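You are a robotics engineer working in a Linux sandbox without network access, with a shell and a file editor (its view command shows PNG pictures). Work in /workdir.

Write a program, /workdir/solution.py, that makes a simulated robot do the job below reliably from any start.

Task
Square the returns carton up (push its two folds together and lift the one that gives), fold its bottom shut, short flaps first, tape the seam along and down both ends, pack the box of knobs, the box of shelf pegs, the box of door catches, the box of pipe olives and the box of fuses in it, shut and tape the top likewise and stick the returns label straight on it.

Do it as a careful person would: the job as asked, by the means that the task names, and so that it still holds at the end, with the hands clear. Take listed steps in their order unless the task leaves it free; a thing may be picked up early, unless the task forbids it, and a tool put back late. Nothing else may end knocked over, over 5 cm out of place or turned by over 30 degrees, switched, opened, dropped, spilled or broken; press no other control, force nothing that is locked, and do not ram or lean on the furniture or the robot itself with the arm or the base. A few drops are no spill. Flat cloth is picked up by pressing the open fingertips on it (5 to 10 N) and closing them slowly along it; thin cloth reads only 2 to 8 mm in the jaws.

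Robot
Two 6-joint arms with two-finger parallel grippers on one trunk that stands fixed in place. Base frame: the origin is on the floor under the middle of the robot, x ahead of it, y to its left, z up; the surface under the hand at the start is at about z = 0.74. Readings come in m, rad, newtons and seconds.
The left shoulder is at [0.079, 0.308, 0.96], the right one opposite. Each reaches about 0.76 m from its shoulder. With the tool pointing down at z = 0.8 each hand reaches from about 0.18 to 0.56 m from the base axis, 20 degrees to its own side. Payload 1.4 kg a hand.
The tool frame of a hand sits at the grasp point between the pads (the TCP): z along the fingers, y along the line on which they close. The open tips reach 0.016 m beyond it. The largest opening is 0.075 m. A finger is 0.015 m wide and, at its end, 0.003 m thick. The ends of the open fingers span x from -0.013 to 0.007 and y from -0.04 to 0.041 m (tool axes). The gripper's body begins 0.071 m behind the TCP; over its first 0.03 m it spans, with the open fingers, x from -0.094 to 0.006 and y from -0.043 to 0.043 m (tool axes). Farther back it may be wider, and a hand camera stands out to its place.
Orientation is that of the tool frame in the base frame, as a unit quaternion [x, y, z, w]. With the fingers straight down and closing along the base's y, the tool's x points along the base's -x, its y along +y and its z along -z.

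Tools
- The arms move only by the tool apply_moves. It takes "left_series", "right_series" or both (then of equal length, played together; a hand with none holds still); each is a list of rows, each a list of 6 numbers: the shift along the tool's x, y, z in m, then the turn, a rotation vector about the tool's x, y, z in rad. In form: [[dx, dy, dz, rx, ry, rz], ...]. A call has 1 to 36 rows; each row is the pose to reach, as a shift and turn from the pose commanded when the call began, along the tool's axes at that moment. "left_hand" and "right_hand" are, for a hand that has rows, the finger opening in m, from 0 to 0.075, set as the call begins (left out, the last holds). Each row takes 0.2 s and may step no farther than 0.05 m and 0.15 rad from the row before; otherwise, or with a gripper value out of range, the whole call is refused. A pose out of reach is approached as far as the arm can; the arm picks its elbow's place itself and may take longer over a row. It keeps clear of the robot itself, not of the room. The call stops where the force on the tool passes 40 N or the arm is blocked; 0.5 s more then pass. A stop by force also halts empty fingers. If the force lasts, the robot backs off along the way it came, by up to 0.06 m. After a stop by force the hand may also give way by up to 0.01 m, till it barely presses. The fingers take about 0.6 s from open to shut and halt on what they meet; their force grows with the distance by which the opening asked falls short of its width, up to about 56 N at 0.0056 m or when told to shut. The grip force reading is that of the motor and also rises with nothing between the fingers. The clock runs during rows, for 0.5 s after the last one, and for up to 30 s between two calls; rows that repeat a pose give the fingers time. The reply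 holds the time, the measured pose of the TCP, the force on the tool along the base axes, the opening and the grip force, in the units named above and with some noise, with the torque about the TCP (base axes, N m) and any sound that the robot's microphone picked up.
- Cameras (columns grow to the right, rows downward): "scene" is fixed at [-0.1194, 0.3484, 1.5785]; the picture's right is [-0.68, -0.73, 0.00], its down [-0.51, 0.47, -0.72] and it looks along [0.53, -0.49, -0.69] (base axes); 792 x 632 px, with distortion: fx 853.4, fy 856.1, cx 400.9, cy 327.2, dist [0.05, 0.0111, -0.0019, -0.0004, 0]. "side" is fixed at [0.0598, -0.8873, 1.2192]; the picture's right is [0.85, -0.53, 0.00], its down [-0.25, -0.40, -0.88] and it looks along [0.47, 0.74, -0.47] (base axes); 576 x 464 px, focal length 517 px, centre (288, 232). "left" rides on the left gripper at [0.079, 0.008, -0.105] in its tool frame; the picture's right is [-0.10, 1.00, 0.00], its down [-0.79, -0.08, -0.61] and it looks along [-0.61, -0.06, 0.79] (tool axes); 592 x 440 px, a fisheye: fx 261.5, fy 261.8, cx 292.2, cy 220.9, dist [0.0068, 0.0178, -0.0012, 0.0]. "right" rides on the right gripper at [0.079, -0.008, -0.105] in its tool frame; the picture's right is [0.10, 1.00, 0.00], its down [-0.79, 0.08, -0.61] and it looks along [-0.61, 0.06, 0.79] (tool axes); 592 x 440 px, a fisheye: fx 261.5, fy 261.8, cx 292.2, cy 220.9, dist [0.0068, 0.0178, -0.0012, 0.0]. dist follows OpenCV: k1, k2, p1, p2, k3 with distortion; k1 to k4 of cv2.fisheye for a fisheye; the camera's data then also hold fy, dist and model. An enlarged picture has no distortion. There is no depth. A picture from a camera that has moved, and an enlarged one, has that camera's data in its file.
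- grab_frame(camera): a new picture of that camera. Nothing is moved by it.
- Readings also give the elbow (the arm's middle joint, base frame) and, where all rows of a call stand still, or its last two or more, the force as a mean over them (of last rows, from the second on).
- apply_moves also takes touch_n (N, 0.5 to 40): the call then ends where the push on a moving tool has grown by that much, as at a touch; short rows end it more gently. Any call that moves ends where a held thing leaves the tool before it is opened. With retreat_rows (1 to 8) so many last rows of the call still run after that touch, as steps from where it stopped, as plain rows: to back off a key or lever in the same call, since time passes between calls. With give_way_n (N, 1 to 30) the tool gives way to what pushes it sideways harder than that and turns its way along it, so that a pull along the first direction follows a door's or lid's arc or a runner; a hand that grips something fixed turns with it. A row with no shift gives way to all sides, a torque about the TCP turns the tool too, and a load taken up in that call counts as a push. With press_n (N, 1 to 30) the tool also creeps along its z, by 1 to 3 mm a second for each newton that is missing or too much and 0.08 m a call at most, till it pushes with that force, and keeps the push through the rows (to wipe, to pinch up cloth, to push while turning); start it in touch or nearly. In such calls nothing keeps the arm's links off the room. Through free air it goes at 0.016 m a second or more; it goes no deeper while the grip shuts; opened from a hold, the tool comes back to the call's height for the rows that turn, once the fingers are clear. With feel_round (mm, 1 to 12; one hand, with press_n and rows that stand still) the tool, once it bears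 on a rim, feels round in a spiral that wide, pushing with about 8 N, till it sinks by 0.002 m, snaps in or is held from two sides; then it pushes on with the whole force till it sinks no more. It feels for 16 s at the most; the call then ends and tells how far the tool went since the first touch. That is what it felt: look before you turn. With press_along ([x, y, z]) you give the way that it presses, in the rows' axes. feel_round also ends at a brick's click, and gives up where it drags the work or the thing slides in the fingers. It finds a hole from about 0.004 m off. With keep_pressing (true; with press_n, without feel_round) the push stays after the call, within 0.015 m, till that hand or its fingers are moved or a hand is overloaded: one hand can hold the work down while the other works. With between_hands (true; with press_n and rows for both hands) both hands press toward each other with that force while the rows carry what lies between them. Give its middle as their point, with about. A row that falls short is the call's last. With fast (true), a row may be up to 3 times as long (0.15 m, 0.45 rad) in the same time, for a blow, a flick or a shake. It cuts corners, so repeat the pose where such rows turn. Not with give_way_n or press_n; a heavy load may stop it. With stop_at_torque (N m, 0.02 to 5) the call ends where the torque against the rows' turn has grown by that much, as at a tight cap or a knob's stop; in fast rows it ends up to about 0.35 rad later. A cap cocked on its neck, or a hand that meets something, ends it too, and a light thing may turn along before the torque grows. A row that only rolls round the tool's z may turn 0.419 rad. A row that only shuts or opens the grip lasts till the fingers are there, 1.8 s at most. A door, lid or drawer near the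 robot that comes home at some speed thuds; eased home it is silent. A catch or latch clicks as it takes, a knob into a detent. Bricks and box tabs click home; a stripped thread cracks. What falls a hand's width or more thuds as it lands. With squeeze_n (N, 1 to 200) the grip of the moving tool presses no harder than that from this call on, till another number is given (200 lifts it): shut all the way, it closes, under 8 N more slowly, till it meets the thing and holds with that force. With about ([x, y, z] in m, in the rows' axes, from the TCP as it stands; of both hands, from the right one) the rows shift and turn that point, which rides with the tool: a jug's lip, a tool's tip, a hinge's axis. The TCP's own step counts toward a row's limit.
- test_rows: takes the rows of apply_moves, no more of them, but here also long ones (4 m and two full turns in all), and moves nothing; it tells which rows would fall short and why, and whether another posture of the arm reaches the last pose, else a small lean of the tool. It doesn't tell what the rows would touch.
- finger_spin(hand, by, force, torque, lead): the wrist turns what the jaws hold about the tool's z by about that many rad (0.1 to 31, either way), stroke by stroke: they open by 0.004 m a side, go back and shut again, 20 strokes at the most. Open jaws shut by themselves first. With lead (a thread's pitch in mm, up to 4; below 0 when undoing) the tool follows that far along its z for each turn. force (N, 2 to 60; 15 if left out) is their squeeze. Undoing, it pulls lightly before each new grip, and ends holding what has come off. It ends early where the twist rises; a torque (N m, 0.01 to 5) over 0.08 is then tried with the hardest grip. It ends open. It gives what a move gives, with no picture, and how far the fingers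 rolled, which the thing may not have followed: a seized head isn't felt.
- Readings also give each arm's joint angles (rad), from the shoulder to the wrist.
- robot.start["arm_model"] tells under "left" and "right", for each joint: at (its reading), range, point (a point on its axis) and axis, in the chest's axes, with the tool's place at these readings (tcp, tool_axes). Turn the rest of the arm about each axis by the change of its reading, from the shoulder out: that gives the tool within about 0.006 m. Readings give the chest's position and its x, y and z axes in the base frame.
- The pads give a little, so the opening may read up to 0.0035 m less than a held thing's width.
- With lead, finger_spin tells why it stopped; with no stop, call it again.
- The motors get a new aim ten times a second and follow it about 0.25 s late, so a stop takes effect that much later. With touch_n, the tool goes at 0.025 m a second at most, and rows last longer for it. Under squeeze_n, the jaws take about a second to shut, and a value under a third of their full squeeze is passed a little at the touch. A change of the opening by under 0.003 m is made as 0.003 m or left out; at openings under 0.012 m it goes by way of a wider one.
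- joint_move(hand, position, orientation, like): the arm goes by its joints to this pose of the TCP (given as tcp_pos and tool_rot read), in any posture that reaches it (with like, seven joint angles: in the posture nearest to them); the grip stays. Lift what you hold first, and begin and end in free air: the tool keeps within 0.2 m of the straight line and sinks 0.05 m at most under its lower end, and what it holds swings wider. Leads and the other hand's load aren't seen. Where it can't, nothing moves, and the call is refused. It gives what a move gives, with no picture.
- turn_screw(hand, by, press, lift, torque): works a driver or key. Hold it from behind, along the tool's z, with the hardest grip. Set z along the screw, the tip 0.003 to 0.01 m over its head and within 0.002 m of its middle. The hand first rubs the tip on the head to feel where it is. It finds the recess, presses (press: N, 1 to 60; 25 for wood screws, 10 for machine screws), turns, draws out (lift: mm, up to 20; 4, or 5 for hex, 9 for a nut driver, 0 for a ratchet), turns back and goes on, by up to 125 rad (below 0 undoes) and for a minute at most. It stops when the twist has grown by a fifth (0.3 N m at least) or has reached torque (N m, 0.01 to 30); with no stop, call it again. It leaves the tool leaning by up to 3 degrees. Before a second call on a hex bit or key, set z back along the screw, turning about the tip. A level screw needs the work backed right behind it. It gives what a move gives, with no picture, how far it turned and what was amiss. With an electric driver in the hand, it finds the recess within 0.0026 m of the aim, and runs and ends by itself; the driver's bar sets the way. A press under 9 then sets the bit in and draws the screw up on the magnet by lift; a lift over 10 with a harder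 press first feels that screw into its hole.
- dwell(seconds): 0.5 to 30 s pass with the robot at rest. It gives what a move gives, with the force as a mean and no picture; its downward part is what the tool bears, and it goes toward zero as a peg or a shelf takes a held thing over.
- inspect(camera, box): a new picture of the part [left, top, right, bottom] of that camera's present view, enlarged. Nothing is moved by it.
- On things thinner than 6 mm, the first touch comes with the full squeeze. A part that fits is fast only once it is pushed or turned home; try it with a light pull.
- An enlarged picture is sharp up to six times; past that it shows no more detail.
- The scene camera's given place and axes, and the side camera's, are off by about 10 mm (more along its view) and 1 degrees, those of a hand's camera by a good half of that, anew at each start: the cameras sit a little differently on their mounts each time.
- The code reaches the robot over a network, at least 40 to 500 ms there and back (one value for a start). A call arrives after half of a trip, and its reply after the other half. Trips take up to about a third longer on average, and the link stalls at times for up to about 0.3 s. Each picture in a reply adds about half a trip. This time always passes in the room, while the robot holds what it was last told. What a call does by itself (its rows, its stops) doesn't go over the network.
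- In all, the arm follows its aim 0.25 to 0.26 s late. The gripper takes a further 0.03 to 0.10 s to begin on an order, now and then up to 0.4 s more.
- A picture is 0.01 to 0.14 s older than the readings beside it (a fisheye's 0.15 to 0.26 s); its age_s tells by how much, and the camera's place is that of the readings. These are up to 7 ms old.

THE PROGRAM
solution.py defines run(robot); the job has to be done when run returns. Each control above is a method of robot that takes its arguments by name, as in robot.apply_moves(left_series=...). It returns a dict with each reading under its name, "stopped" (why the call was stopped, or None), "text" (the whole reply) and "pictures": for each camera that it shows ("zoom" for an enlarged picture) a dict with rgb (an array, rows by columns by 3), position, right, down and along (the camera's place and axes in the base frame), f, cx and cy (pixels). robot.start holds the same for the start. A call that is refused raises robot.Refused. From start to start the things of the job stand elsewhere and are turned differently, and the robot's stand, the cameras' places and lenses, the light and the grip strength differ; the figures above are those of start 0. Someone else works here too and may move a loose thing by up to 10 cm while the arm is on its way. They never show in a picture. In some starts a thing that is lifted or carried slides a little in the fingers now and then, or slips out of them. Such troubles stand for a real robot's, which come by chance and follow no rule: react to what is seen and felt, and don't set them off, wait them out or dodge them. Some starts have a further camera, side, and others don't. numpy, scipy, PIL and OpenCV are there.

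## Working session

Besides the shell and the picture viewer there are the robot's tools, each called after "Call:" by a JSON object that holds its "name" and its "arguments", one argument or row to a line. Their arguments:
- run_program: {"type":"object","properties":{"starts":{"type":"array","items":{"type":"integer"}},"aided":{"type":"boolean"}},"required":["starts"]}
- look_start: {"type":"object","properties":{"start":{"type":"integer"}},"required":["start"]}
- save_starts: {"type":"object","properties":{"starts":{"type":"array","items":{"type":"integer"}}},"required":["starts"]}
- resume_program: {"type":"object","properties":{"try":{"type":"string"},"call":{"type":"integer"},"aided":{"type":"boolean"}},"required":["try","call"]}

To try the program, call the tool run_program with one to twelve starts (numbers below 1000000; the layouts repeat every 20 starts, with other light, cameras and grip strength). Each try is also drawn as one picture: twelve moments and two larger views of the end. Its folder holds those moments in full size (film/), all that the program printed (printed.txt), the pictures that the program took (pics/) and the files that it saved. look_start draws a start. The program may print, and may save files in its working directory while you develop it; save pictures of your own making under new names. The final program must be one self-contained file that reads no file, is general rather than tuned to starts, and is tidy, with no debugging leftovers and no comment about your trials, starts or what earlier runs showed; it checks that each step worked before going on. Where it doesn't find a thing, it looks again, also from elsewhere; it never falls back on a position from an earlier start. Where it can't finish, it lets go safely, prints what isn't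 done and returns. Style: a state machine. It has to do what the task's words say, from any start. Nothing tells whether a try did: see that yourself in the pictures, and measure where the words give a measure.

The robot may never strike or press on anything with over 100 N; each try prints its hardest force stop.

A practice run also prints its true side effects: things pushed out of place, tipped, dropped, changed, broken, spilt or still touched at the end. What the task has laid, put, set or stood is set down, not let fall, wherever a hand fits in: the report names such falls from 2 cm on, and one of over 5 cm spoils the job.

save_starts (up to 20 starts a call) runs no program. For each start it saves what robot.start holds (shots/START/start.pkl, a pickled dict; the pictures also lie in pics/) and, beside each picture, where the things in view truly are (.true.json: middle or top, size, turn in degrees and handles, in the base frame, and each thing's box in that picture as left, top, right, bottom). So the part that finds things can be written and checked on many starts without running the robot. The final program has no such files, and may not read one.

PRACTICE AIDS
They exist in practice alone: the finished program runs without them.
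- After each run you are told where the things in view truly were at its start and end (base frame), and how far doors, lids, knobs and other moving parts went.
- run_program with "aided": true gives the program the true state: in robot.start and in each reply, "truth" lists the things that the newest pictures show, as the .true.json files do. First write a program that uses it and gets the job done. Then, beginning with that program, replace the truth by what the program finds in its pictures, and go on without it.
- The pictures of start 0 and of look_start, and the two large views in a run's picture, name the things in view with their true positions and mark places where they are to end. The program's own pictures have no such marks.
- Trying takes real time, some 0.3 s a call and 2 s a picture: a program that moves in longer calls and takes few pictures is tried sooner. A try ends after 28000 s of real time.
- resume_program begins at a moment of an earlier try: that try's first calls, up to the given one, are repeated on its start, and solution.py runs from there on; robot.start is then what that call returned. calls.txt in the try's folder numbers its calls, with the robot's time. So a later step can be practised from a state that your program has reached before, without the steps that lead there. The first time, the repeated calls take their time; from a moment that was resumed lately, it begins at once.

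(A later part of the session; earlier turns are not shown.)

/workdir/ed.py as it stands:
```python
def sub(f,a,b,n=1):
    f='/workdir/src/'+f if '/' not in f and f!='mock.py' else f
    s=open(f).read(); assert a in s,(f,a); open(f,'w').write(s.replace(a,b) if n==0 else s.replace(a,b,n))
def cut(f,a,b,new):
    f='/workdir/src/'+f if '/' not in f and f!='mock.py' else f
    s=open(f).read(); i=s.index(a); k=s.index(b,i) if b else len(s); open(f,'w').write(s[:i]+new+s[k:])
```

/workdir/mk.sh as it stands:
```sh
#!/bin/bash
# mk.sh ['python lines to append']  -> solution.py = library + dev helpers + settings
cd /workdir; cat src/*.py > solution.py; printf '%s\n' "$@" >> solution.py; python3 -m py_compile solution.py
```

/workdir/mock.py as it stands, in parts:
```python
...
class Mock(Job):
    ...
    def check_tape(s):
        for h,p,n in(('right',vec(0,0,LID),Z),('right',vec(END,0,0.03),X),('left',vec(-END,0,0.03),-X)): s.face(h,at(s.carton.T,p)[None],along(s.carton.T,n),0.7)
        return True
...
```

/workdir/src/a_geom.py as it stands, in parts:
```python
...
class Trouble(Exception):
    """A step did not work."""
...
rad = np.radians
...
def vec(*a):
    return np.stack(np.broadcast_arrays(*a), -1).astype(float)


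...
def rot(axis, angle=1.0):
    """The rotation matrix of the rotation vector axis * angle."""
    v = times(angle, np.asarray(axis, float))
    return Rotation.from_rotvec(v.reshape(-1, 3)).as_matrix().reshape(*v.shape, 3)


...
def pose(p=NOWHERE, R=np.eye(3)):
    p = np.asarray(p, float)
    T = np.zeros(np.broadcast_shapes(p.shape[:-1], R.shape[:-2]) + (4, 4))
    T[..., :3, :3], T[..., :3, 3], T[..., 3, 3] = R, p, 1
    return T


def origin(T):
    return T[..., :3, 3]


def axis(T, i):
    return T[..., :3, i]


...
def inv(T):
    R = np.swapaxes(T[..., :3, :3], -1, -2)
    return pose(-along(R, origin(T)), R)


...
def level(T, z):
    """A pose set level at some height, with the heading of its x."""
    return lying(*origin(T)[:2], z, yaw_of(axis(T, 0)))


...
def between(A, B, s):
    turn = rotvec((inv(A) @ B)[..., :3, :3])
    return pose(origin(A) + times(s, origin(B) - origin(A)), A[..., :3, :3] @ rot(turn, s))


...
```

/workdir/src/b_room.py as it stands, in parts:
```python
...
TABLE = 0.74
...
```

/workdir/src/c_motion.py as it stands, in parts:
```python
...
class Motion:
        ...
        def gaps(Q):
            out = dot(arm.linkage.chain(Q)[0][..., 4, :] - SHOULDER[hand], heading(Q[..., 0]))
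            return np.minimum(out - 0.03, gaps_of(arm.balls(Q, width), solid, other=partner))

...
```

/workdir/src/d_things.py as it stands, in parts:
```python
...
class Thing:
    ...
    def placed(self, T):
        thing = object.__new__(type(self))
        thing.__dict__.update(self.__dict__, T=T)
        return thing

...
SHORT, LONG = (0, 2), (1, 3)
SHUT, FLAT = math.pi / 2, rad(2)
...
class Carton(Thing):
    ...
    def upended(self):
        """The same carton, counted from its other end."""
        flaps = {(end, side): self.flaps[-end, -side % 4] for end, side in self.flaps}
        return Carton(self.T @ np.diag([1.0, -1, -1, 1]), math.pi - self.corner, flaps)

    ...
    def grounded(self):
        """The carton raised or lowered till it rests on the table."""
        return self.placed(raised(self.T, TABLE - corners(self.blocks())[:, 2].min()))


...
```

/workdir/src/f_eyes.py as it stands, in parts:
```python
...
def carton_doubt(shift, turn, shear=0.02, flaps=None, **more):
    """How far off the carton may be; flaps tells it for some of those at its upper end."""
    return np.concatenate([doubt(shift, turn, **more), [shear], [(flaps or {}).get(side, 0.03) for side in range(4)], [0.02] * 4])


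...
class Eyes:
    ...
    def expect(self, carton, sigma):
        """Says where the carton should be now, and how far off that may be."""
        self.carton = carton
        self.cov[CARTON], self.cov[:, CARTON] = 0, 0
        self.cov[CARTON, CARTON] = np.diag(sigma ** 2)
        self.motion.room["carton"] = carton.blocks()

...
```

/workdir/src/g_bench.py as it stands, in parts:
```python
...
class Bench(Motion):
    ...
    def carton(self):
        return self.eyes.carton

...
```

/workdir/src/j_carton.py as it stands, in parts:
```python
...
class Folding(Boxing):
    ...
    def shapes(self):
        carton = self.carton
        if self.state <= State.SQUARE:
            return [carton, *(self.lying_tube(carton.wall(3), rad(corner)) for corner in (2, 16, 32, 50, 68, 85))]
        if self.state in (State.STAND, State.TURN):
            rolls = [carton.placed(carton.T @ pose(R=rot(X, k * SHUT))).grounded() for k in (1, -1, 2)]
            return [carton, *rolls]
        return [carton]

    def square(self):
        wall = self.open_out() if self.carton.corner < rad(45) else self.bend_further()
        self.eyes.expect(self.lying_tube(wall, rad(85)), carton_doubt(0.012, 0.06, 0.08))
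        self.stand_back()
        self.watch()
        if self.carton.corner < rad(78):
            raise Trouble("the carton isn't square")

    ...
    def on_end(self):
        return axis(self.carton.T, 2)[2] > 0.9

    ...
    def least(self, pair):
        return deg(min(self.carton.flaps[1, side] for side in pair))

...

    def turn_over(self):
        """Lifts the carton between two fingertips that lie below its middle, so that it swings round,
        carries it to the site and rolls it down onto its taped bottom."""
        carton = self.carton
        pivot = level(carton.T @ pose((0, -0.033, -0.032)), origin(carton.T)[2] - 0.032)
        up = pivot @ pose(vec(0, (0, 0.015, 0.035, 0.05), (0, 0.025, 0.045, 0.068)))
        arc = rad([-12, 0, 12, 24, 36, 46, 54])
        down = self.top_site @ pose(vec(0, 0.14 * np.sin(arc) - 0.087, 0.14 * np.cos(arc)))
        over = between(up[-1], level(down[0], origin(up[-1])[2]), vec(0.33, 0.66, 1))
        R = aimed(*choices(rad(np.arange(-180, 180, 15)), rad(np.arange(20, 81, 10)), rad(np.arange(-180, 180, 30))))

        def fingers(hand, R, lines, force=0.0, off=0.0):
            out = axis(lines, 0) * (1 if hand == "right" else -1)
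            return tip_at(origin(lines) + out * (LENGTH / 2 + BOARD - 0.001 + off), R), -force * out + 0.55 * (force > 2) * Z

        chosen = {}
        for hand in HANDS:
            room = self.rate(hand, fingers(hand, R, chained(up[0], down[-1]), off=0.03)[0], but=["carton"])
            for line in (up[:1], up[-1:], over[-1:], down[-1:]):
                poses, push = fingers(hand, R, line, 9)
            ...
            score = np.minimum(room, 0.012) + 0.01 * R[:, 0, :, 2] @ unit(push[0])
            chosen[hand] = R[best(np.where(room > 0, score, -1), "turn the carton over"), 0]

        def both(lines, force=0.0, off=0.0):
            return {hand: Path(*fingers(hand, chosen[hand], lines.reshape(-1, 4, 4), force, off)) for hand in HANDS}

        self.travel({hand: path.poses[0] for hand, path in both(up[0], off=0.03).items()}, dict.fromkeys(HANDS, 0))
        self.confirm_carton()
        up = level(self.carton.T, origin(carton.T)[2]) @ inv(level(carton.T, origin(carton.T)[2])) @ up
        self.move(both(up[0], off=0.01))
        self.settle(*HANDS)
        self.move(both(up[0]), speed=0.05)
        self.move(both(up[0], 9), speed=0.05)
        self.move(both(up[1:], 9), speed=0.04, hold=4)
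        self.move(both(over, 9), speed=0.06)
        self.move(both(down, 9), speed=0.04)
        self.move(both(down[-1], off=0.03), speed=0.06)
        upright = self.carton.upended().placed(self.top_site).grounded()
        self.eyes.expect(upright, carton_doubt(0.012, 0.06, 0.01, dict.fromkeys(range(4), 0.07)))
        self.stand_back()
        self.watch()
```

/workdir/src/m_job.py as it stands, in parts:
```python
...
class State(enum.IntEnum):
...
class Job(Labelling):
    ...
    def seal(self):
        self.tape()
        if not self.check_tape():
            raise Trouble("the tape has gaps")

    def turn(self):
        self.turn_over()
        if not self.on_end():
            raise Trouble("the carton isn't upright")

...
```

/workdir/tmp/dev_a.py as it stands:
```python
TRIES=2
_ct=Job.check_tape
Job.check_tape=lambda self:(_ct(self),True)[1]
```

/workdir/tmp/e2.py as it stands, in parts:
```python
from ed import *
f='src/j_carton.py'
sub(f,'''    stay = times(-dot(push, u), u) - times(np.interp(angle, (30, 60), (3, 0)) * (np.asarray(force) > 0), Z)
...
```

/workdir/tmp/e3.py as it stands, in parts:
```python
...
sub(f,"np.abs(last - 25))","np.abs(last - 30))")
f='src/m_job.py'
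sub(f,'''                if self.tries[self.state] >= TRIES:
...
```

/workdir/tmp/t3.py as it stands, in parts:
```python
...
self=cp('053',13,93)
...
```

```bash
cd /workdir && cat src/f_eyes.py && grep -n "^def \|^class \|    def " src/e_sight.py src/h_survey.py
```

```text
# ----------------------------------------------------------------------------
# Knowing where things are. One Kalman filter holds the errors of both arms and of the fixed cameras,
# and the carton, which is what they are measured by.
# ----------------------------------------------------------------------------
SPAN = {"left": slice(0, 19), "right": slice(19, 38), "scene": slice(38, 44), "side": slice(44, 50)}
CARTON = slice(50, 65)
ARM_USUAL = np.append(np.zeros(17), (0.08, 0.15))
ARM_DOUBT = np.concatenate([[0.01] * 3, [0.015] * 2, rad([1, 1, 1, 4, 2, 4]), [0.006] * 3, [0.01] * 3, [0.035, 0.06]])
CAMERA_DOUBT = vec(0.012, 0.012, 0.012, 0.015, 0.015, 0.015)
HAND_PLAY = vec(0.0015, 0.0015, 0.0015, 0.004, 0.004, 0.004)


def doubt(shift, turn, height=0.001, tilt=0.004):
    """How far off a pose may be."""
    return vec(shift, shift, height, tilt, tilt, turn)


def carton_doubt(shift, turn, shear=0.02, flaps=None, **more):
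    """How far off the carton may be; flaps tells it for some of those at its upper end."""
    return np.concatenate([doubt(shift, turn, **more), [shear], [(flaps or {}).get(side, 0.03) for side in range(4)], [0.02] * 4])


def nudge_between(A, B):
    return np.concatenate([origin(B) - origin(A), rotvec(B[..., :3, :3] @ np.swapaxes(A[..., :3, :3], -1, -2))], -1)


def ground(x_range, y_range, z, step):
    """A level grid of points."""
    xs, ys = (np.arange(low, high + 1e-6, step) for low, high in (x_range, y_range))
    return vec(xs[:, None], ys, z)


def mosaic(views, P, colour, blocks=()):
    """How much of a colour the views see at each of some points, and how many views see it."""
    total, count = np.zeros((2, *P.shape[:-1]))
    for view in views:
        tones, seen = view.sample(P, blocks)
        total, count = total + colour(tones) * seen, count + seen
    return total / (count + 0.2), count


class Eyes:
    def __init__(self, motion):
        self.motion, self.arms = motion, motion.arms
        self.errors = np.concatenate([ARM_USUAL, ARM_USUAL, np.zeros(12)])
        self.correct_arms()
        self.cov = np.diag(np.concatenate([ARM_DOUBT, ARM_DOUBT, CAMERA_DOUBT, CAMERA_DOUBT, np.zeros(15)]) ** 2)
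        self.carton = None
        pictures = motion.robot.start["pictures"]
        self.fixed = {name: self.view(pictures[name], name) for name in ("scene", "side") if name in pictures}
        if self.fixed.get("side") and getattr(motion.robot, "no_side", False): del self.fixed["side"]  # DEV

    def take(self, camera, P=None):
        """A new view; with some points, an enlarged one that holds them."""
        if P is None:
            reply = self.motion.robot.grab_frame(camera=camera)
        else:
            whole = self.aligned(self.fixed[camera])
            uv = whole.project(P)
            middle = np.clip((uv.min(0) + uv.max(0)) / 2, 0, whole.size)
            half = whole.size * np.clip((np.ptp(uv, axis=0) / whole.size).max() / 2 + 0.06, 0.1, 0.5)
            middle = np.clip(middle, half, whole.size - half)
            reply = self.motion.robot.inspect(camera=camera, box=[int(v) for v in (*middle - half, *middle + half)])
        self.truth = {t["name"]: t for t in reply.get("truth", [])}  # DEV
        return self.view(next(iter(reply["pictures"].values())), camera)

    def view(self, picture, camera):
        view = View(picture, camera)
        view.arms = {hand: (arm.joints, arm.width, arm.held) for hand, arm in self.arms.items()}
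        if camera in HANDS:
            view.mounted = inv(self.arms[camera].reported) @ view.given
        view.call = self.motion.calls()  # DEV
        return self.aligned(view)

    @staticmethod
    def camera(view, errors):
        if view.camera in HANDS:
            return Linkage(view.camera, errors).camera(view.arms[view.camera][0], view.mounted)
        return nudged(view.given, errors)

    def aligned(self, view):
        """The view with its camera, and the robot in it, where they are now thought to have been."""
        view.T = self.camera(view, self.errors[SPAN[view.camera]])
        balls = {hand: np.column_stack(self.arms[hand].linkage.balls(*state)) for hand, state in view.arms.items()}
        view.screen = np.vstack([np.delete(b, CAMERA, 0) if hand == view.camera else b for hand, b in balls.items()])
        return view

    def expect(self, carton, sigma):
        """Says where the carton should be now, and how far off that may be."""
        self.carton = carton
        self.cov[CARTON], self.cov[:, CARTON] = 0, 0
        self.cov[CARTON, CARTON] = np.diag(sigma ** 2)
        self.motion.room["carton"] = carton.blocks()

    def loosen(self, sigma):
        self.cov[CARTON, CARTON] += np.diag(sigma ** 2)

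    def fit(self, views, others=(), **options):
        """The carton fitted to some views, without yet being believed."""
        M = np.zeros((6 * len(views) + 15, len(self.cov)))
        M[-15:, CARTON] = np.eye(15)
        play = np.zeros(len(M))
        for i, view in enumerate(map(self.aligned, views)):
            errors = self.errors[SPAN[view.camera]]
            moved = np.array([self.camera(view, errors + 1e-5 * e) for e in np.eye(len(errors))])
            M[6 * i:6 * i + 6, SPAN[view.camera]] = nudge_between(view.T, moved).T / 1e-5
            play[6 * i:6 * i + 6] = HAND_PLAY * (1 if view.camera in HANDS else 0.15)
        cov = M @ self.cov @ M.T + np.diag(play ** 2 + 1e-11)
        fit = Fit(views, self.carton, cov, others, **options)
        fit.M, fit.cov = M, cov
        return fit

    def believe(self, fit):
        spread = self.cov @ fit.M.T
        self.errors = self.errors + (spread @ np.linalg.solve(fit.cov, fit.change))[:CARTON.start]
        told = np.linalg.solve(np.eye(len(fit.cov)) + fit.information @ fit.cov, fit.information)
        self.cov -= spread @ (told + told.T) @ spread.T / 2
        self.carton = fit.thing
        self.motion.room["carton"] = self.carton.blocks()
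        self.correct_arms()

    def correct_arms(self):
        for hand, arm in self.arms.items():
            arm.linkage = Linkage(hand, self.errors[SPAN[hand]])

    def pin(self):
        """Lets the carton's present place and heading define the frame that everything is counted in."""
        known = CARTON.start + np.array([0, 1, 5])
        self.cov -= self.cov[:, known] @ np.linalg.solve(self.cov[np.ix_(known, known)], self.cov[known])

    def gains(self, hand, Q):
        """How much a look from each of some postures would tell of an arm's errors."""
        errors = self.errors[SPAN[hand]]
        moved = np.array([Linkage(hand, errors + 1e-5 * e).camera(Q) for e in np.eye(len(errors))])
        M = np.moveaxis(nudge_between(Linkage(hand, errors).camera(Q), moved) / 1e-5 / (2 * HAND_PLAY), 0, -1)
        return np.linalg.slogdet(np.eye(6) + M @ self.cov[SPAN[hand], SPAN[hand]] @ np.swapaxes(M, 1, 2))[1]

    def refine(self, thing, views, sigma, others=(), **options):
        """A thing other than the carton, fitted to the views that show it best."""
        P = corners(thing.blocks())
        worth = [view.sample(P, others)[1].mean() ** 2 * math.sqrt(view.f[0]) / norm(origin(view.T) - P.mean(0)) for view in views]
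        views = [views[i] for i in np.argsort(worth)[::-1][:3]]
        play = [HAND_PLAY * (0.4 if view.camera in HANDS else 1) for view in views]
        return Fit(views, thing, np.diag(np.concatenate([*play, sigma]) ** 2), others, **options)

    def candidates(self, thing, views, x_range, y_range, others):
        """Fits of a thing where its colour shows within some bounds, at its height and turned any way."""
        step, z = 0.005, origin(thing.T)[2]
        P = ground(x_range, y_range, z, step)
        shown = mosaic(views, P, thing.colour, others)[0]
        blobs = ndimage.gaussian_filter(shown, 0.018 / step) - ndimage.gaussian_filter(shown, 0.06 / step)
        peaks = np.flatnonzero((blobs == ndimage.maximum_filter(blobs, 13)) & (blobs > max(0.01, 0.3 * blobs.max())))
        centred = thing.placed(pose(-thing.heart))
        body = np.concatenate([at(T, np.hstack(choices(*[np.linspace(-0.9, 0.9, 6)] * 2, [0])) * half)
                               for T, half in centred.blocks()[:2]])
        line = np.arange(-8, 9) * step
        dx, dy, yaw = choices(line, line, np.arange(0, thing.period, rad(10)))
        cells = np.moveaxis(at(lying(dx, dy, 0, yaw), body)[..., :2] / step + 50, -1, 0)
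        fits = []
        for x, y, _ in P.reshape(-1, 3)[peaks[np.argsort(-blobs.flat[peaks])[:3]]]:
            patch = np.array([ground((x - 0.25, x + 0.25), (y - 0.25, y + 0.25), z + k * thing.size[2], step) for k in (-0.4, 0.4)])
            cover = ndimage.map_coordinates(mosaic(views, patch, thing.surface, others)[0].mean(0), cells, order=1).mean(1)
            for _ in range(4):
                k = int(np.argmax(cover))
                guess = thing.placed(lying(x + dx[k, 0], y + dy[k, 0], z, yaw[k, 0]) @ centred.T)
                fits.append(self.refine(guess, views, doubt(0.006, 0.12), others, starts=(16, 4)))
                cover[((np.hypot(dx - dx[k], dy - dy[k]) < 0.016) & (np.abs(wrap(yaw - yaw[k], thing.period)) < 0.4))[:, 0]] = 0
            if max(fit.share for fit in fits) > 0.65:
                break
        return fits

    def locate(self, postures, views, x_range, y_range, others, least=0.4):
        """A thing found in one of its postures, with at least some share of its outline seen; or None."""
        best, score = None, 0
        for thing in postures:
            fits = self.candidates(thing, views, x_range, y_range, others)
            if fits:
                fit = max(fits, key=lambda fit: (fit.share - 0.2) * math.sqrt(fit.count))
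                fit = self.refine(fit.thing, views, doubt(0.003, 0.06), others, starts=(16, 1))
                if fit.count >= 12 and fit.share > max(least, score):
                    best, score = thing.placed(level(fit.thing.T, origin(thing.T)[2])), fit.share + 0.05
                    self.last = fit  # DEV
            if score > 0.88:
                break
        if not best: self.last = None  # DEV
        return best
src/e_sight.py:10:def screened(eye, P, blocks, slack=0.003):
src/e_sight.py:22:class View:
src/e_sight.py:26:    def __init__(self, picture, camera):
src/e_sight.py:39:    def project(self, P):
src/e_sight.py:54:    def inside(self, uv, margin=3):
src/e_sight.py:60:    def read(self, uv):
src/e_sight.py:67:    def hidden(self, P, blocks=()):
src/e_sight.py:75:    def sample(self, P, blocks=()):
src/e_sight.py:80:    def ridges(self, reach):
src/e_sight.py:93:def rim(half, eye, step):
src/e_sight.py:99:def contour(half, eye, step, seamless):
src/e_sight.py:115:class Outline:
src/e_sight.py:118:    def __init__(self, view, thing, others=(), spacing=9):
src/e_sight.py:138:    def slopes(self, changes):
src/e_sight.py:144:    def steps(self, reach):
src/e_sight.py:162:    def met(self, slack=1.0):
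src/e_sight.py:168:def evidence(met):
src/e_sight.py:173:def consensus(J, place, weight, blur, mean, cov, starts):
src/e_sight.py:198:class Fit:
src/e_sight.py:202:    def __init__(self, views, thing, cov, others=(), starts=(40, 8, 1), first=None):
src/e_sight.py:231:def search(views, thing, reach, turns, count=5):
src/h_survey.py:10:def step_in(profile, places, low, high):
src/h_survey.py:16:class Surveying(Bench):
src/h_survey.py:17:    def survey(self):
src/h_survey.py:32:    def find_flat_carton(self):
src/h_survey.py:46:    def learn_from(self, view):
src/h_survey.py:54:    def calibrate(self):
src/h_survey.py:74:    def overview(self, *targets):
src/h_survey.py:84:    def find_table(self, views):
src/h_survey.py:107:    def find_things(self, views):
src/h_survey.py:122:    def enter(self, name, thing):
```

```bash
cd /workdir && cat > tmp/e.py <<'EOF'
from ed import *
J='src/j_carton.py'
cut(J,"        if self.state in (State.STAND, State.TURN):","    def square(self):",'''        rolls = (0, 1, 2, -1) if self.state is State.TURN else (0, 1) if self.state < State.BOTTOM_TAPE else ()
        return [carton, *(carton.placed(level(carton.T, TABLE) @ pose(R=rot(X, k * SHUT))).grounded() for k in rolls)]

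''')
cut(J,"    def turn_over(self):","        over = between(up[-1]",'''    def turn_over(self):
        """Lifts the carton between two fingertips that lie toward its open end and to one side, so that it
        swings round, carries it to the site and rolls it down onto its taped bottom."""
        def lifting():
            pivot = self.carton.T @ pose((0, 0.033 * way, 0.032))
            height = origin(pivot)[2]
            return level(pivot, height) @ pose(vec(0, way * vec(0, 0.015, 0.035, 0.05), vec(0, 0.37, 0.66, 1) * (TABLE + 0.173 - height)))

        way = -1 if axis(self.carton.T, 2) @ axis(self.top_site, 1) > 0.5 else 1
        up, arc = lifting(), rad([-12, 0, 12, 24, 36, 46, 54])
        down = self.top_site @ pose(vec(0, way * (0.14 * np.sin(arc) - 0.087), 0.14 * np.cos(arc)))
''')
sub(J,"        up = level(self.carton.T, origin(carton.T)[2]) @ inv(level(carton.T, origin(carton.T)[2])) @ up\n","        up = lifting()\n")
sub(J,"upright = self.carton.upended().placed(self.top_site).grounded()","upright = self.carton.placed(self.top_site).grounded()")
M='src/m_job.py'
sub(M,'''        self.turn_over()
        if not self.on_end():''','''        if self.least(LONG) > 70:
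            self.eyes.expect(self.carton.upended(), carton_doubt(0.003, 0.015))
        if not self.on_end():
            self.turn_over()
        if not self.on_end():''')
sub(M,'''        if not self.check_tape():
            raise Trouble("the tape has gaps")
''','''        if not self.check_tape():
            if self.tries[self.state] < 2:
                raise Trouble("the tape has gaps")
            print("The tape may still have gaps.")
''')
EOF
./py tmp/e.py && sed -n '/def shapes/,/def square/p' src/j_carton.py && sed -n '/def turn_over/,/R = aimed/p' src/j_carton.py && ./mk.sh && python3 mock.py 13 7 && cat tv.sh tr.sh
```

```text
    def shapes(self):
        carton = self.carton
        if self.state <= State.SQUARE:
            return [carton, *(self.lying_tube(carton.wall(3), rad(corner)) for corner in (2, 16, 32, 50, 68, 85))]
        rolls = (0, 1, 2, -1) if self.state is State.TURN else (0, 1) if self.state < State.BOTTOM_TAPE else ()
        return [carton, *(carton.placed(level(carton.T, TABLE) @ pose(R=rot(X, k * SHUT))).grounded() for k in rolls)]

    def square(self):
    def turn_over(self):
        """Lifts the carton between two fingertips that lie toward its open end and to one side, so that it
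        swings round, carries it to the site and rolls it down onto its taped bottom."""
        def lifting():
            pivot = self.carton.T @ pose((0, 0.033 * way, 0.032))
            height = origin(pivot)[2]
            return level(pivot, height) @ pose(vec(0, way * vec(0, 0.015, 0.035, 0.05), vec(0, 0.37, 0.66, 1) * (TABLE + 0.173 - height)))

        way = -1 if axis(self.carton.T, 2) @ axis(self.top_site, 1) > 0.5 else 1
        up, arc = lifting(), rad([-12, 0, 12, 24, 36, 46, 54])
        down = self.top_site @ pose(vec(0, way * (0.14 * np.sin(arc) - 0.087), 0.14 * np.cos(arc)))
        over = between(up[-1], level(down[0], origin(up[-1])[2]), vec(0.33, 0.66, 1))
        R = aimed(*choices(rad(np.arange(-180, 180, 15)), rad(np.arange(20, 81, 10)), rad(np.arange(-180, 180, 30))))
13 The carton is packed, taped and labelled.
7 The carton is packed, taped and labelled.
#!/bin/bash
# tv.sh RUN START PATTERN [before] [after] [nth] : trace lines round a pattern
f=$(ls -d /workdir/runs/${1}*_start$2)/trace.txt
n=$(grep -n -- "$3" $f | sed -n "${6:-1}p" | cut -d: -f1); sed -n "$((n-${4:-10}>0?n-${4:-10}:1)),$((n+${5:-5}))p" $f | grep -v "plan get" | sed 's/^ *//' | cut -c1-${W:-190}
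#!/bin/bash
# tr.sh [run] [tail lines] : dev trace of a run
d=$(ls -dt /workdir/runs/${1}* | head -1); tail -n ${2:-40} $d/trace.txt | cut -c1-${3:-210}
```

```bash
cd /workdir && ./mk.sh "$(cat tmp/dev_a.py)" "TRIES=3"
```

```text
(no output)
```

Call:
{"name": "run_program", "arguments": {
  "starts": [27,13],
  "aided": true
}}

```text
start 27: the program ran to its end; ended at 1211 s after 758 calls; force stops 0; side effects: none; picture: runs/058_start27/film.png
truly, at the start (base frame, m): returns carton middle [0.409, -0.207, 0.742], turned -64.0 degrees; box of knobs middle [0.349, 0.018, 0.758], turned 63.0 degrees; returns carton inside top [0.369, -0.227, 0.828], turned -64.0 degrees; box of shelf pegs middle [0.474, 0.02, 0.755], turned -82.0 degrees; box of door catches middle [0.501, 0.134, 0.757], turned 139.0 degrees; box of pipe olives middle [0.366, 0.197, 0.756], turned -174.0 degrees; box of fuses middle [0.621, -0.036, 0.754], turned -92.0 degrees; returns label middle [0.636, 0.101, 0.815], turned -70.0 degrees; returns carton left bottom flap middle [0.313, -0.215, 0.749], turned to 0.0 degrees (shut 90.0, open 0.0); returns carton front bottom flap middle [0.325, -0.248, 0.742], turned to 0.0 degrees (shut 90.0, open 0.0); returns carton left wall middle [0.394, -0.176, 0.749], turned to 2.0 degrees (shut 90.0, open 0.0); returns carton left top flap middle [0.475, -0.137, 0.749], turned to 0.0 degrees (shut 90.0, open 0.0); returns carton front top flap middle [0.494, -0.167, 0.742], turned to 0.0 degrees (shut 90.0, open 0.0); returns carton back bottom flap middle [0.398, -0.401, 0.752], turned to 0.0 degrees (shut 90.0, open 0.0); returns carton back wall middle [0.482, -0.361, 0.752], turned to 178.0 degrees (shut 90.0,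 open 0.0); returns carton right bottom flap middle [0.416, -0.431, 0.745], turned to -0.0 degrees (shut 90.0, open 0.0)
truly, at the end (base frame, m): returns carton middle [0.525, -0.095, 0.792], turned -54.0 degrees; box of knobs middle [0.501, -0.111, 0.765], turned 127.0 degrees; returns carton inside top [0.454, -0.145, 0.748], turned -54.0 degrees; box of shelf pegs middle [0.459, -0.145, 0.76], turned 124.0 degrees; box of door catches middle [0.413, -0.177, 0.764], turned 126.0 degrees; box of pipe olives middle [0.493, -0.122, 0.799], turned 127.0 degrees; box of fuses middle [0.417, -0.171, 0.795], turned -54.0 degrees; returns label middle [0.495, -0.119, 0.845], turned -148.0 degrees; returns carton back top flap middle [0.421, -0.173, 0.843], turned to 90.4 degrees (shut 90.0, open 0.0); returns carton right top flap middle [0.501, -0.211, 0.835], turned to 95.5 degrees (shut 90.0, open 0.0); returns carton front top flap middle [0.49, -0.12, 0.843], turned to 90.3 degrees (shut 90.0, open 0.0); returns carton left top flap middle [0.41, -0.082, 0.838], turned to 91.3 degrees (shut 90.0, open 0.0); returns carton left wall middle [0.384, -0.048, 0.792], turned to 88.9 degrees (shut 90.0, open 0.0); returns carton back wall middle [0.386, -0.199, 0.792], turned to 91.1 degrees (shut 90.0, open 0.0); returns carton right wall middle [0.526, -0.245, 0.792], turned to 88.9 degrees (shut 90.0, open 0.0); returns carton back bottom flap middle [0.421, -0.173, 0.742], turned to 90.0 degrees (shut 90.0, open 0.0)
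truly, parts that move: returns carton left bottom flap turns from 90 (shut) to 0 (open) degrees: 0 at the start, 0 to 150.2 on the way, 89.7 at the end; returns carton front bottom flap turns from 90 (shut) to 0 (open) degrees: 0 at the start, -2.6 to 90.3 on the way, 90 at the end; returns carton left wall turns from 90 (shut) to 0 (open) degrees: 2 at the start, 2 to 135 on the way, 88.9 at the end; returns carton left top flap turns from 90 (shut) to 0 (open) degrees: 0 at the start, -0.1 to 147.6 on the way, 91.3 at the end; returns carton front top flap turns from 90 (shut) to 0 (open) degrees: 0 at the start, -0.9 to 90.4 on the way, 90.3 at the end; returns carton back bottom flap turns from 90 (shut) to 0 (open) degrees: 0 at the start, -2.1 to 90.3 on the way, 90 at the end; returns carton back wall turns from 90 (shut) to 0 (open) degrees: 178 at the start, 45 to 178 on the way, 91.1 at the end; returns carton right bottom flap turns from 90 (shut) to 0 (open) degrees: -0 at the start, -0.6 to 141.4 on the way, 89.7 at the end
While trying to tape the bottom: stopped in row 6 (right hand): the held thing left the tool.
While trying to turn the carton over: the carton isn't upright.
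While trying to pack the boxes: the left hand doesn't get down round the door catches.
The carton is packed, taped and labelled.

start 13: the program ran to its end; ended at 1160 s after 859 calls; force stops 0; side effects: none; picture: runs/058_start13/film.png
truly, at the start (base frame, m): returns carton middle [0.362, -0.171, 0.742], turned -79.0 degrees; box of knobs middle [0.525, 0.057, 0.758], turned -89.0 degrees; returns carton inside top [0.318, -0.18, 0.828], turned -79.0 degrees; box of shelf pegs middle [0.335, 0.051, 0.755], turned 55.0 degrees; box of door catches middle [0.417, 0.268, 0.757], turned 106.0 degrees; box of pipe olives middle [0.443, 0.054, 0.756], turned -95.0 degrees; box of fuses middle [0.616, 0.065, 0.754], turned -147.0 degrees; returns label middle [0.536, 0.209, 0.815], turned -112.0 degrees; returns carton left bottom flap middle [0.267, -0.154, 0.749], turned to 0.0 degrees (shut 90.0, open 0.0); returns carton left wall middle [0.355, -0.136, 0.749], turned to 2.0 degrees (shut 90.0, open 0.0); returns carton front bottom flap middle [0.27, -0.189, 0.742], turned to 0.0 degrees (shut 90.0, open 0.0); returns carton left top flap middle [0.443, -0.118, 0.749], turned to 0.0 degrees (shut 90.0, open 0.0); returns carton front top flap middle [0.454, -0.152, 0.742], turned to 0.0 degrees (shut 90.0, open 0.0); returns carton back bottom flap middle [0.304, -0.356, 0.752], turned to 0.0 degrees (shut 90.0, open 0.0); returns carton back wall middle [0.396, -0.337, 0.752], turned to 178.0 degrees (shut 90.0, open 0.0); returns carton right bottom flap middle [0.314, -0.389, 0.745], turned to -0.0 degrees (shut 90.0, open 0.0)
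truly, at the end (base frame, m): returns carton middle [0.522, -0.111, 0.792], turned -59.0 degrees; returns carton inside top [0.447, -0.155, 0.748], turned -59.0 degrees; box of shelf pegs middle [0.451, -0.154, 0.76], turned -57.0 degrees; box of door catches middle [0.405, -0.189, 0.764], turned -58.0 degrees; box of fuses middle [0.409, -0.181, 0.795], turned 120.0 degrees; returns label middle [0.536, 0.209, 0.815], turned -112.0 degrees; returns carton right top flap middle [0.488, -0.224, 0.839], turned to 90.0 degrees (shut 90.0, open 0.0); returns carton back top flap middle [0.411, -0.18, 0.843], turned to 90.3 degrees (shut 90.0, open 0.0); returns carton right wall middle [0.51, -0.261, 0.792], turned to 89.0 degrees (shut 90.0, open 0.0); returns carton front top flap middle [0.485, -0.133, 0.843], turned to 90.3 degrees (shut 90.0, open 0.0); returns carton back wall middle [0.374, -0.202, 0.792], turned to 91.0 degrees (shut 90.0, open 0.0); returns carton left top flap middle [0.408, -0.088, 0.839], turned to 90.0 degrees (shut 90.0, open 0.0); returns carton left wall middle [0.386, -0.051, 0.792], turned to 89.0 degrees (shut 90.0, open 0.0); returns carton right bottom flap middle [0.488, -0.224, 0.745], turned to 89.7 degrees (shut 90.0, open 0.0); returns carton back bottom flap middle [0.411, -0.18, 0.742], turned to 90.0 degrees (shut 90.0, open 0.0); returns carton left bottom flap middle [0.408, -0.088, 0.745], turned to 89.7 degrees (shut 90.0, open 0.0)
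truly, parts that move: returns carton left bottom flap turns from 90 (shut) to 0 (open) degrees: 0 at the start, -0.1 to 142.8 on the way, 89.7 at the end; returns carton left wall turns from 90 (shut) to 0 (open) degrees: 2 at the start, 2 to 135 on the way, 89 at the end; returns carton front bottom flap turns from 90 (shut) to 0 (open) degrees: 0 at the start, -6.4 to 90.3 on the way, 90 at the end; returns carton left top flap turns from 90 (shut) to 0 (open) degrees: 0 at the start, -0.4 to 148.5 on the way, 90 at the end; returns carton front top flap turns from 90 (shut) to 0 (open) degrees: 0 at the start, -1.2 to 90.3 on the way, 90.3 at the end; returns carton back bottom flap turns from 90 (shut) to 0 (open) degrees: 0 at the start, -7.2 to 90.3 on the way, 90 at the end; returns carton back wall turns from 90 (shut) to 0 (open) degrees: 178 at the start, 45 to 178 on the way, 91 at the end; returns carton right bottom flap turns from 90 (shut) to 0 (open) degrees: -0 at the start, -0.6 to 158.9 on the way, 89.7 at the end
While trying to turn the carton over: the carton isn't upright.
While trying to tape the top: right hand out of reach, approached as far as the arm can.
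While backing off: right hand out of reach, approached as far as the arm can.
While trying to tape the top: right hand out of reach, approached as far as the arm can.
While backing off: right hand out of reach, approached as far as the arm can.
While trying to tape the top: right hand out of reach, approached as far as the arm can.
While backing off: right hand out of reach, approached as far as the arm can.
Not done: tape the top; put the tape gun back; stick the label on.
```

View /workdir/runs/058_start27/film.png

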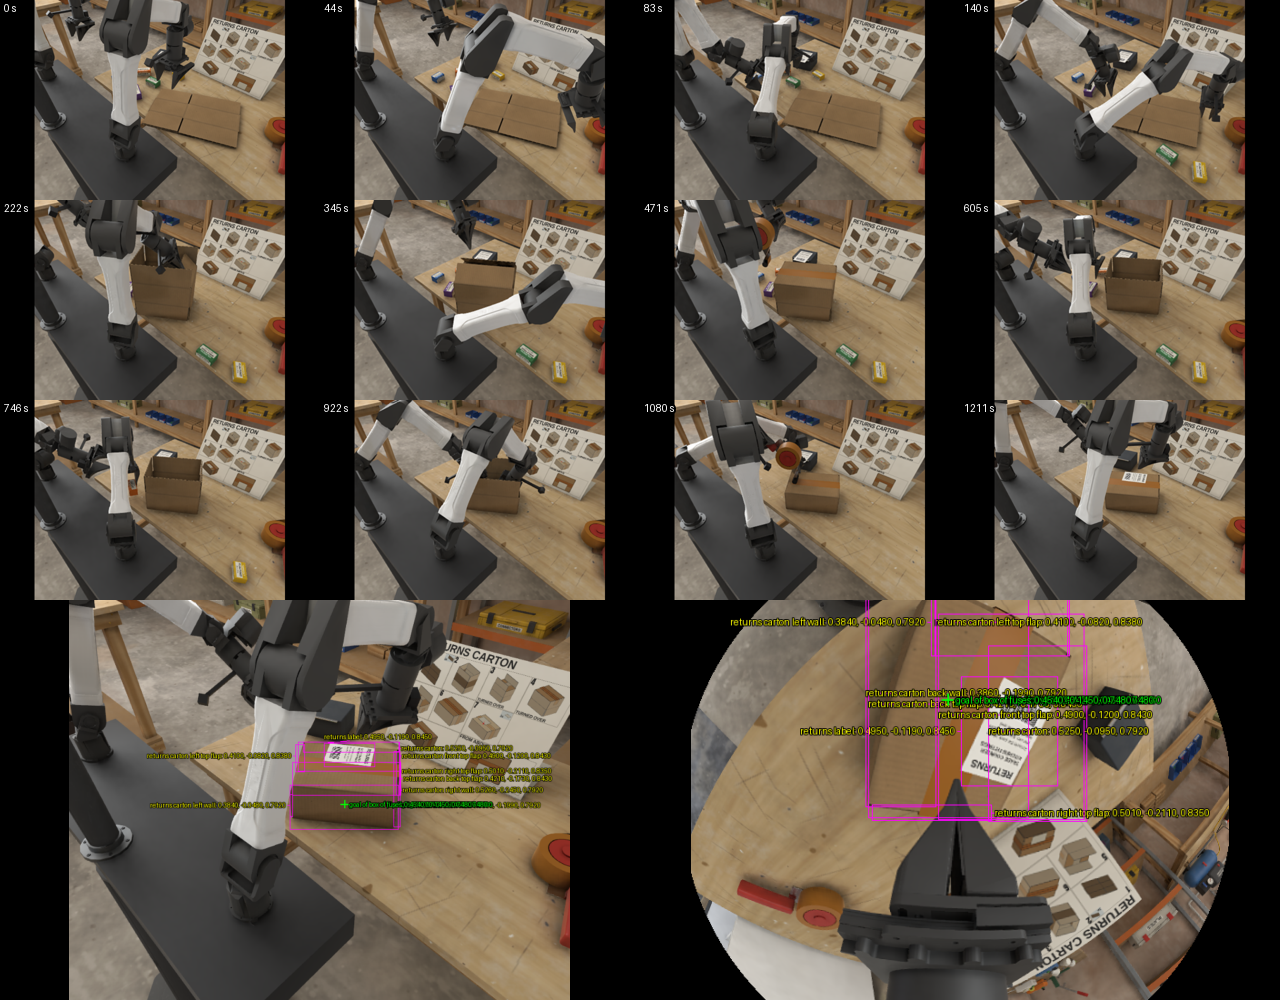

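```bash
cd /workdir && for s in 27 13; do echo "#### $s"; grep -E "^===|!!!|  tape |taped|label off|roller in hand|span|short by" runs/058_start$s/trace.txt | cut -c1-150; done
```

```text
#### 27
=== SURVEY call 0 t=0.0 real 0
=== CLEAR call 34 t=47.9 real 112
=== SQUARE call 87 t=136.0 real 297
  span 0.4242 0.4033
=== STAND call 108 t=177.9 real 399
=== BOTTOM_SHORT call 125 t=209.2 real 482
=== BOTTOM_LONG call 173 t=272.3 real 647
=== BOTTOM_TAPE call 214 t=337.1 real 811
!!! TROUBLE BOTTOM_TAPE stopped in row 6 (right hand): the held thing left the tool
=== BOTTOM_TAPE call 237 t=363.6 real 865
  roller in hand off by [2.4 3.6 5.2]
  tape ????????????????????????????????????????????????????????????
  tape 4444444444
  tape 6666666666
  taped [0. 1. 1.]
=== TURN call 318 t=496.0 real 1212
!!! TROUBLE TURN the carton isn't upright
=== TURN call 342 t=539.6 real 1333
=== PACK call 361 t=573.2 real 1421
  knobs short by -0.0017
=== PACK call 396 t=645.0 real 1585
  shelf pegs short by 0.0034
=== PACK call 418 t=682.1 real 1676
!!! TROUBLE PACK the left hand doesn't get down round the door catches
=== PACK call 433 t=701.1 real 1717
  door catches short by 0.0018
=== PACK call 473 t=769.3 real 1892
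  pipe olives short by 0.0014
=== PACK call 512 t=834.0 real 2040
  fuses short by -0.0002
=== PACK call 534 t=868.4 real 2114
=== TOP_SHORT call 534 t=868.4 real 2114
=== TOP_LONG call 582 t=933.0 real 2300
=== TOP_TAPE call 623 t=996.4 real 2460
  roller in hand off by [2.3 3.5 1.5]
  tape 233333333222222222222222211222222222233333444444555555555555
  tape 4444444444
  tape 7766666777
  taped [1. 1. 1.]
=== STOW call 705 t=1133.6 real 2866
=== LABEL call 721 t=1152.6 real 2906
  label off [ 0.002  0.004 -0.001] -3.8
=== DONE call 758 t=1208.6 real 3081
#### 13
=== SURVEY call 0 t=0.0 real 0
=== CLEAR call 30 t=40.3 real 96
=== SQUARE call 69 t=103.7 real 231
  span 0.4106 0.3956
=== STAND call 91 t=145.3 real 333
=== BOTTOM_SHORT call 109 t=173.6 real 407
=== BOTTOM_LONG call 190 t=260.6 real 654
=== BOTTOM_TAPE call 237 t=318.6 real 808
  roller in hand off by [ 0.3  1.5 -5.6]
  tape 222111111111111122222333333344444545555455555555555555555555
  tape 3333333333
  tape 6666520000
  taped [0.83 1.   0.6 ]
=== TURN call 348 t=466.5 real 1184
!!! TROUBLE TURN the carton isn't upright
=== TURN call 376 t=504.5 real 1293
=== PACK call 394 t=534.7 real 1377
  knobs short by -0.0024
=== PACK call 437 t=599.7 real 1512
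  shelf pegs short by 0.0054
=== PACK call 459 t=635.3 real 1598
  door catches short by -0.0036
=== PACK call 498 t=691.0 real 1742
  pipe olives short by -0.0043
=== PACK call 523 t=725.5 real 1842
  fuses short by 0.0069
=== PACK call 545 t=758.1 real 1930
=== TOP_SHORT call 545 t=758.1 real 1930
=== TOP_LONG call 590 t=808.4 real 2073
=== TOP_TAPE call 637 t=865.6 real 2226
  roller in hand off by [ 1.6  1.1 -3.9]
    [692] t=935.0 r p=[323,31,1019] e=[-2,-3,3] a=2 F=[-1,-2,0] w=22/53 | right hand out of reach, approached as far as the arm can: row 2 (row 2: the
!!! TROUBLE TOP_TAPE right hand out of reach, approached as far as the arm can
    [694] t=936.7 l p=[446,-39,849] e=[-4,2,-8] a=1 F=[1,1,12] w=0 r p=[323,30,1020] e=[0,0,-1] a=0 F=[1,1,-2] w=22/53 | right hand out of reach, appr
!!! in recovery ease_off right hand out of reach, approached as far as the arm can
=== TOP_TAPE call 711 t=961.1 real 2526
  roller in hand off by [-0.6  1.6 -6.6]
    [767] t=1035.0 r p=[322,29,1017] e=[-2,-2,3] a=1 F=[0,-1,-2] w=22/52 | right hand out of reach, approached as far as the arm can: row 2 (row 2: th
!!! TROUBLE TOP_TAPE right hand out of reach, approached as far as the arm can
    [769] t=1036.6 l p=[434,-46,849] e=[-4,1,-8] a=2 F=[0,0,12] w=0 r p=[323,28,1017] e=[1,-1,-1] a=0 F=[0,0,-4] w=22/53 | right hand out of reach, ap
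!!! in recovery ease_off right hand out of reach, approached as far as the arm can
=== TOP_TAPE call 786 t=1062.0 real 2852
  roller in hand off by [ 1.2  0.9 -2.2]
    [840] t=1132.7 r p=[326,32,1017] e=[0,-2,3] a=1 F=[0,-2,0] w=22/53 | right hand out of reach, approached as far as the arm can: row 2 (row 2: the 
!!! TROUBLE TOP_TAPE right hand out of reach, approached as far as the arm can
    [842] t=1134.4 l p=[436,-45,849] e=[-4,2,-8] a=2 F=[0,0,12] w=0 r p=[326,31,1018] e=[0,0,-2] a=0 F=[-1,1,-1] w=22/54 | right hand out of reach, ap
!!! in recovery ease_off right hand out of reach, approached as far as the arm can
```

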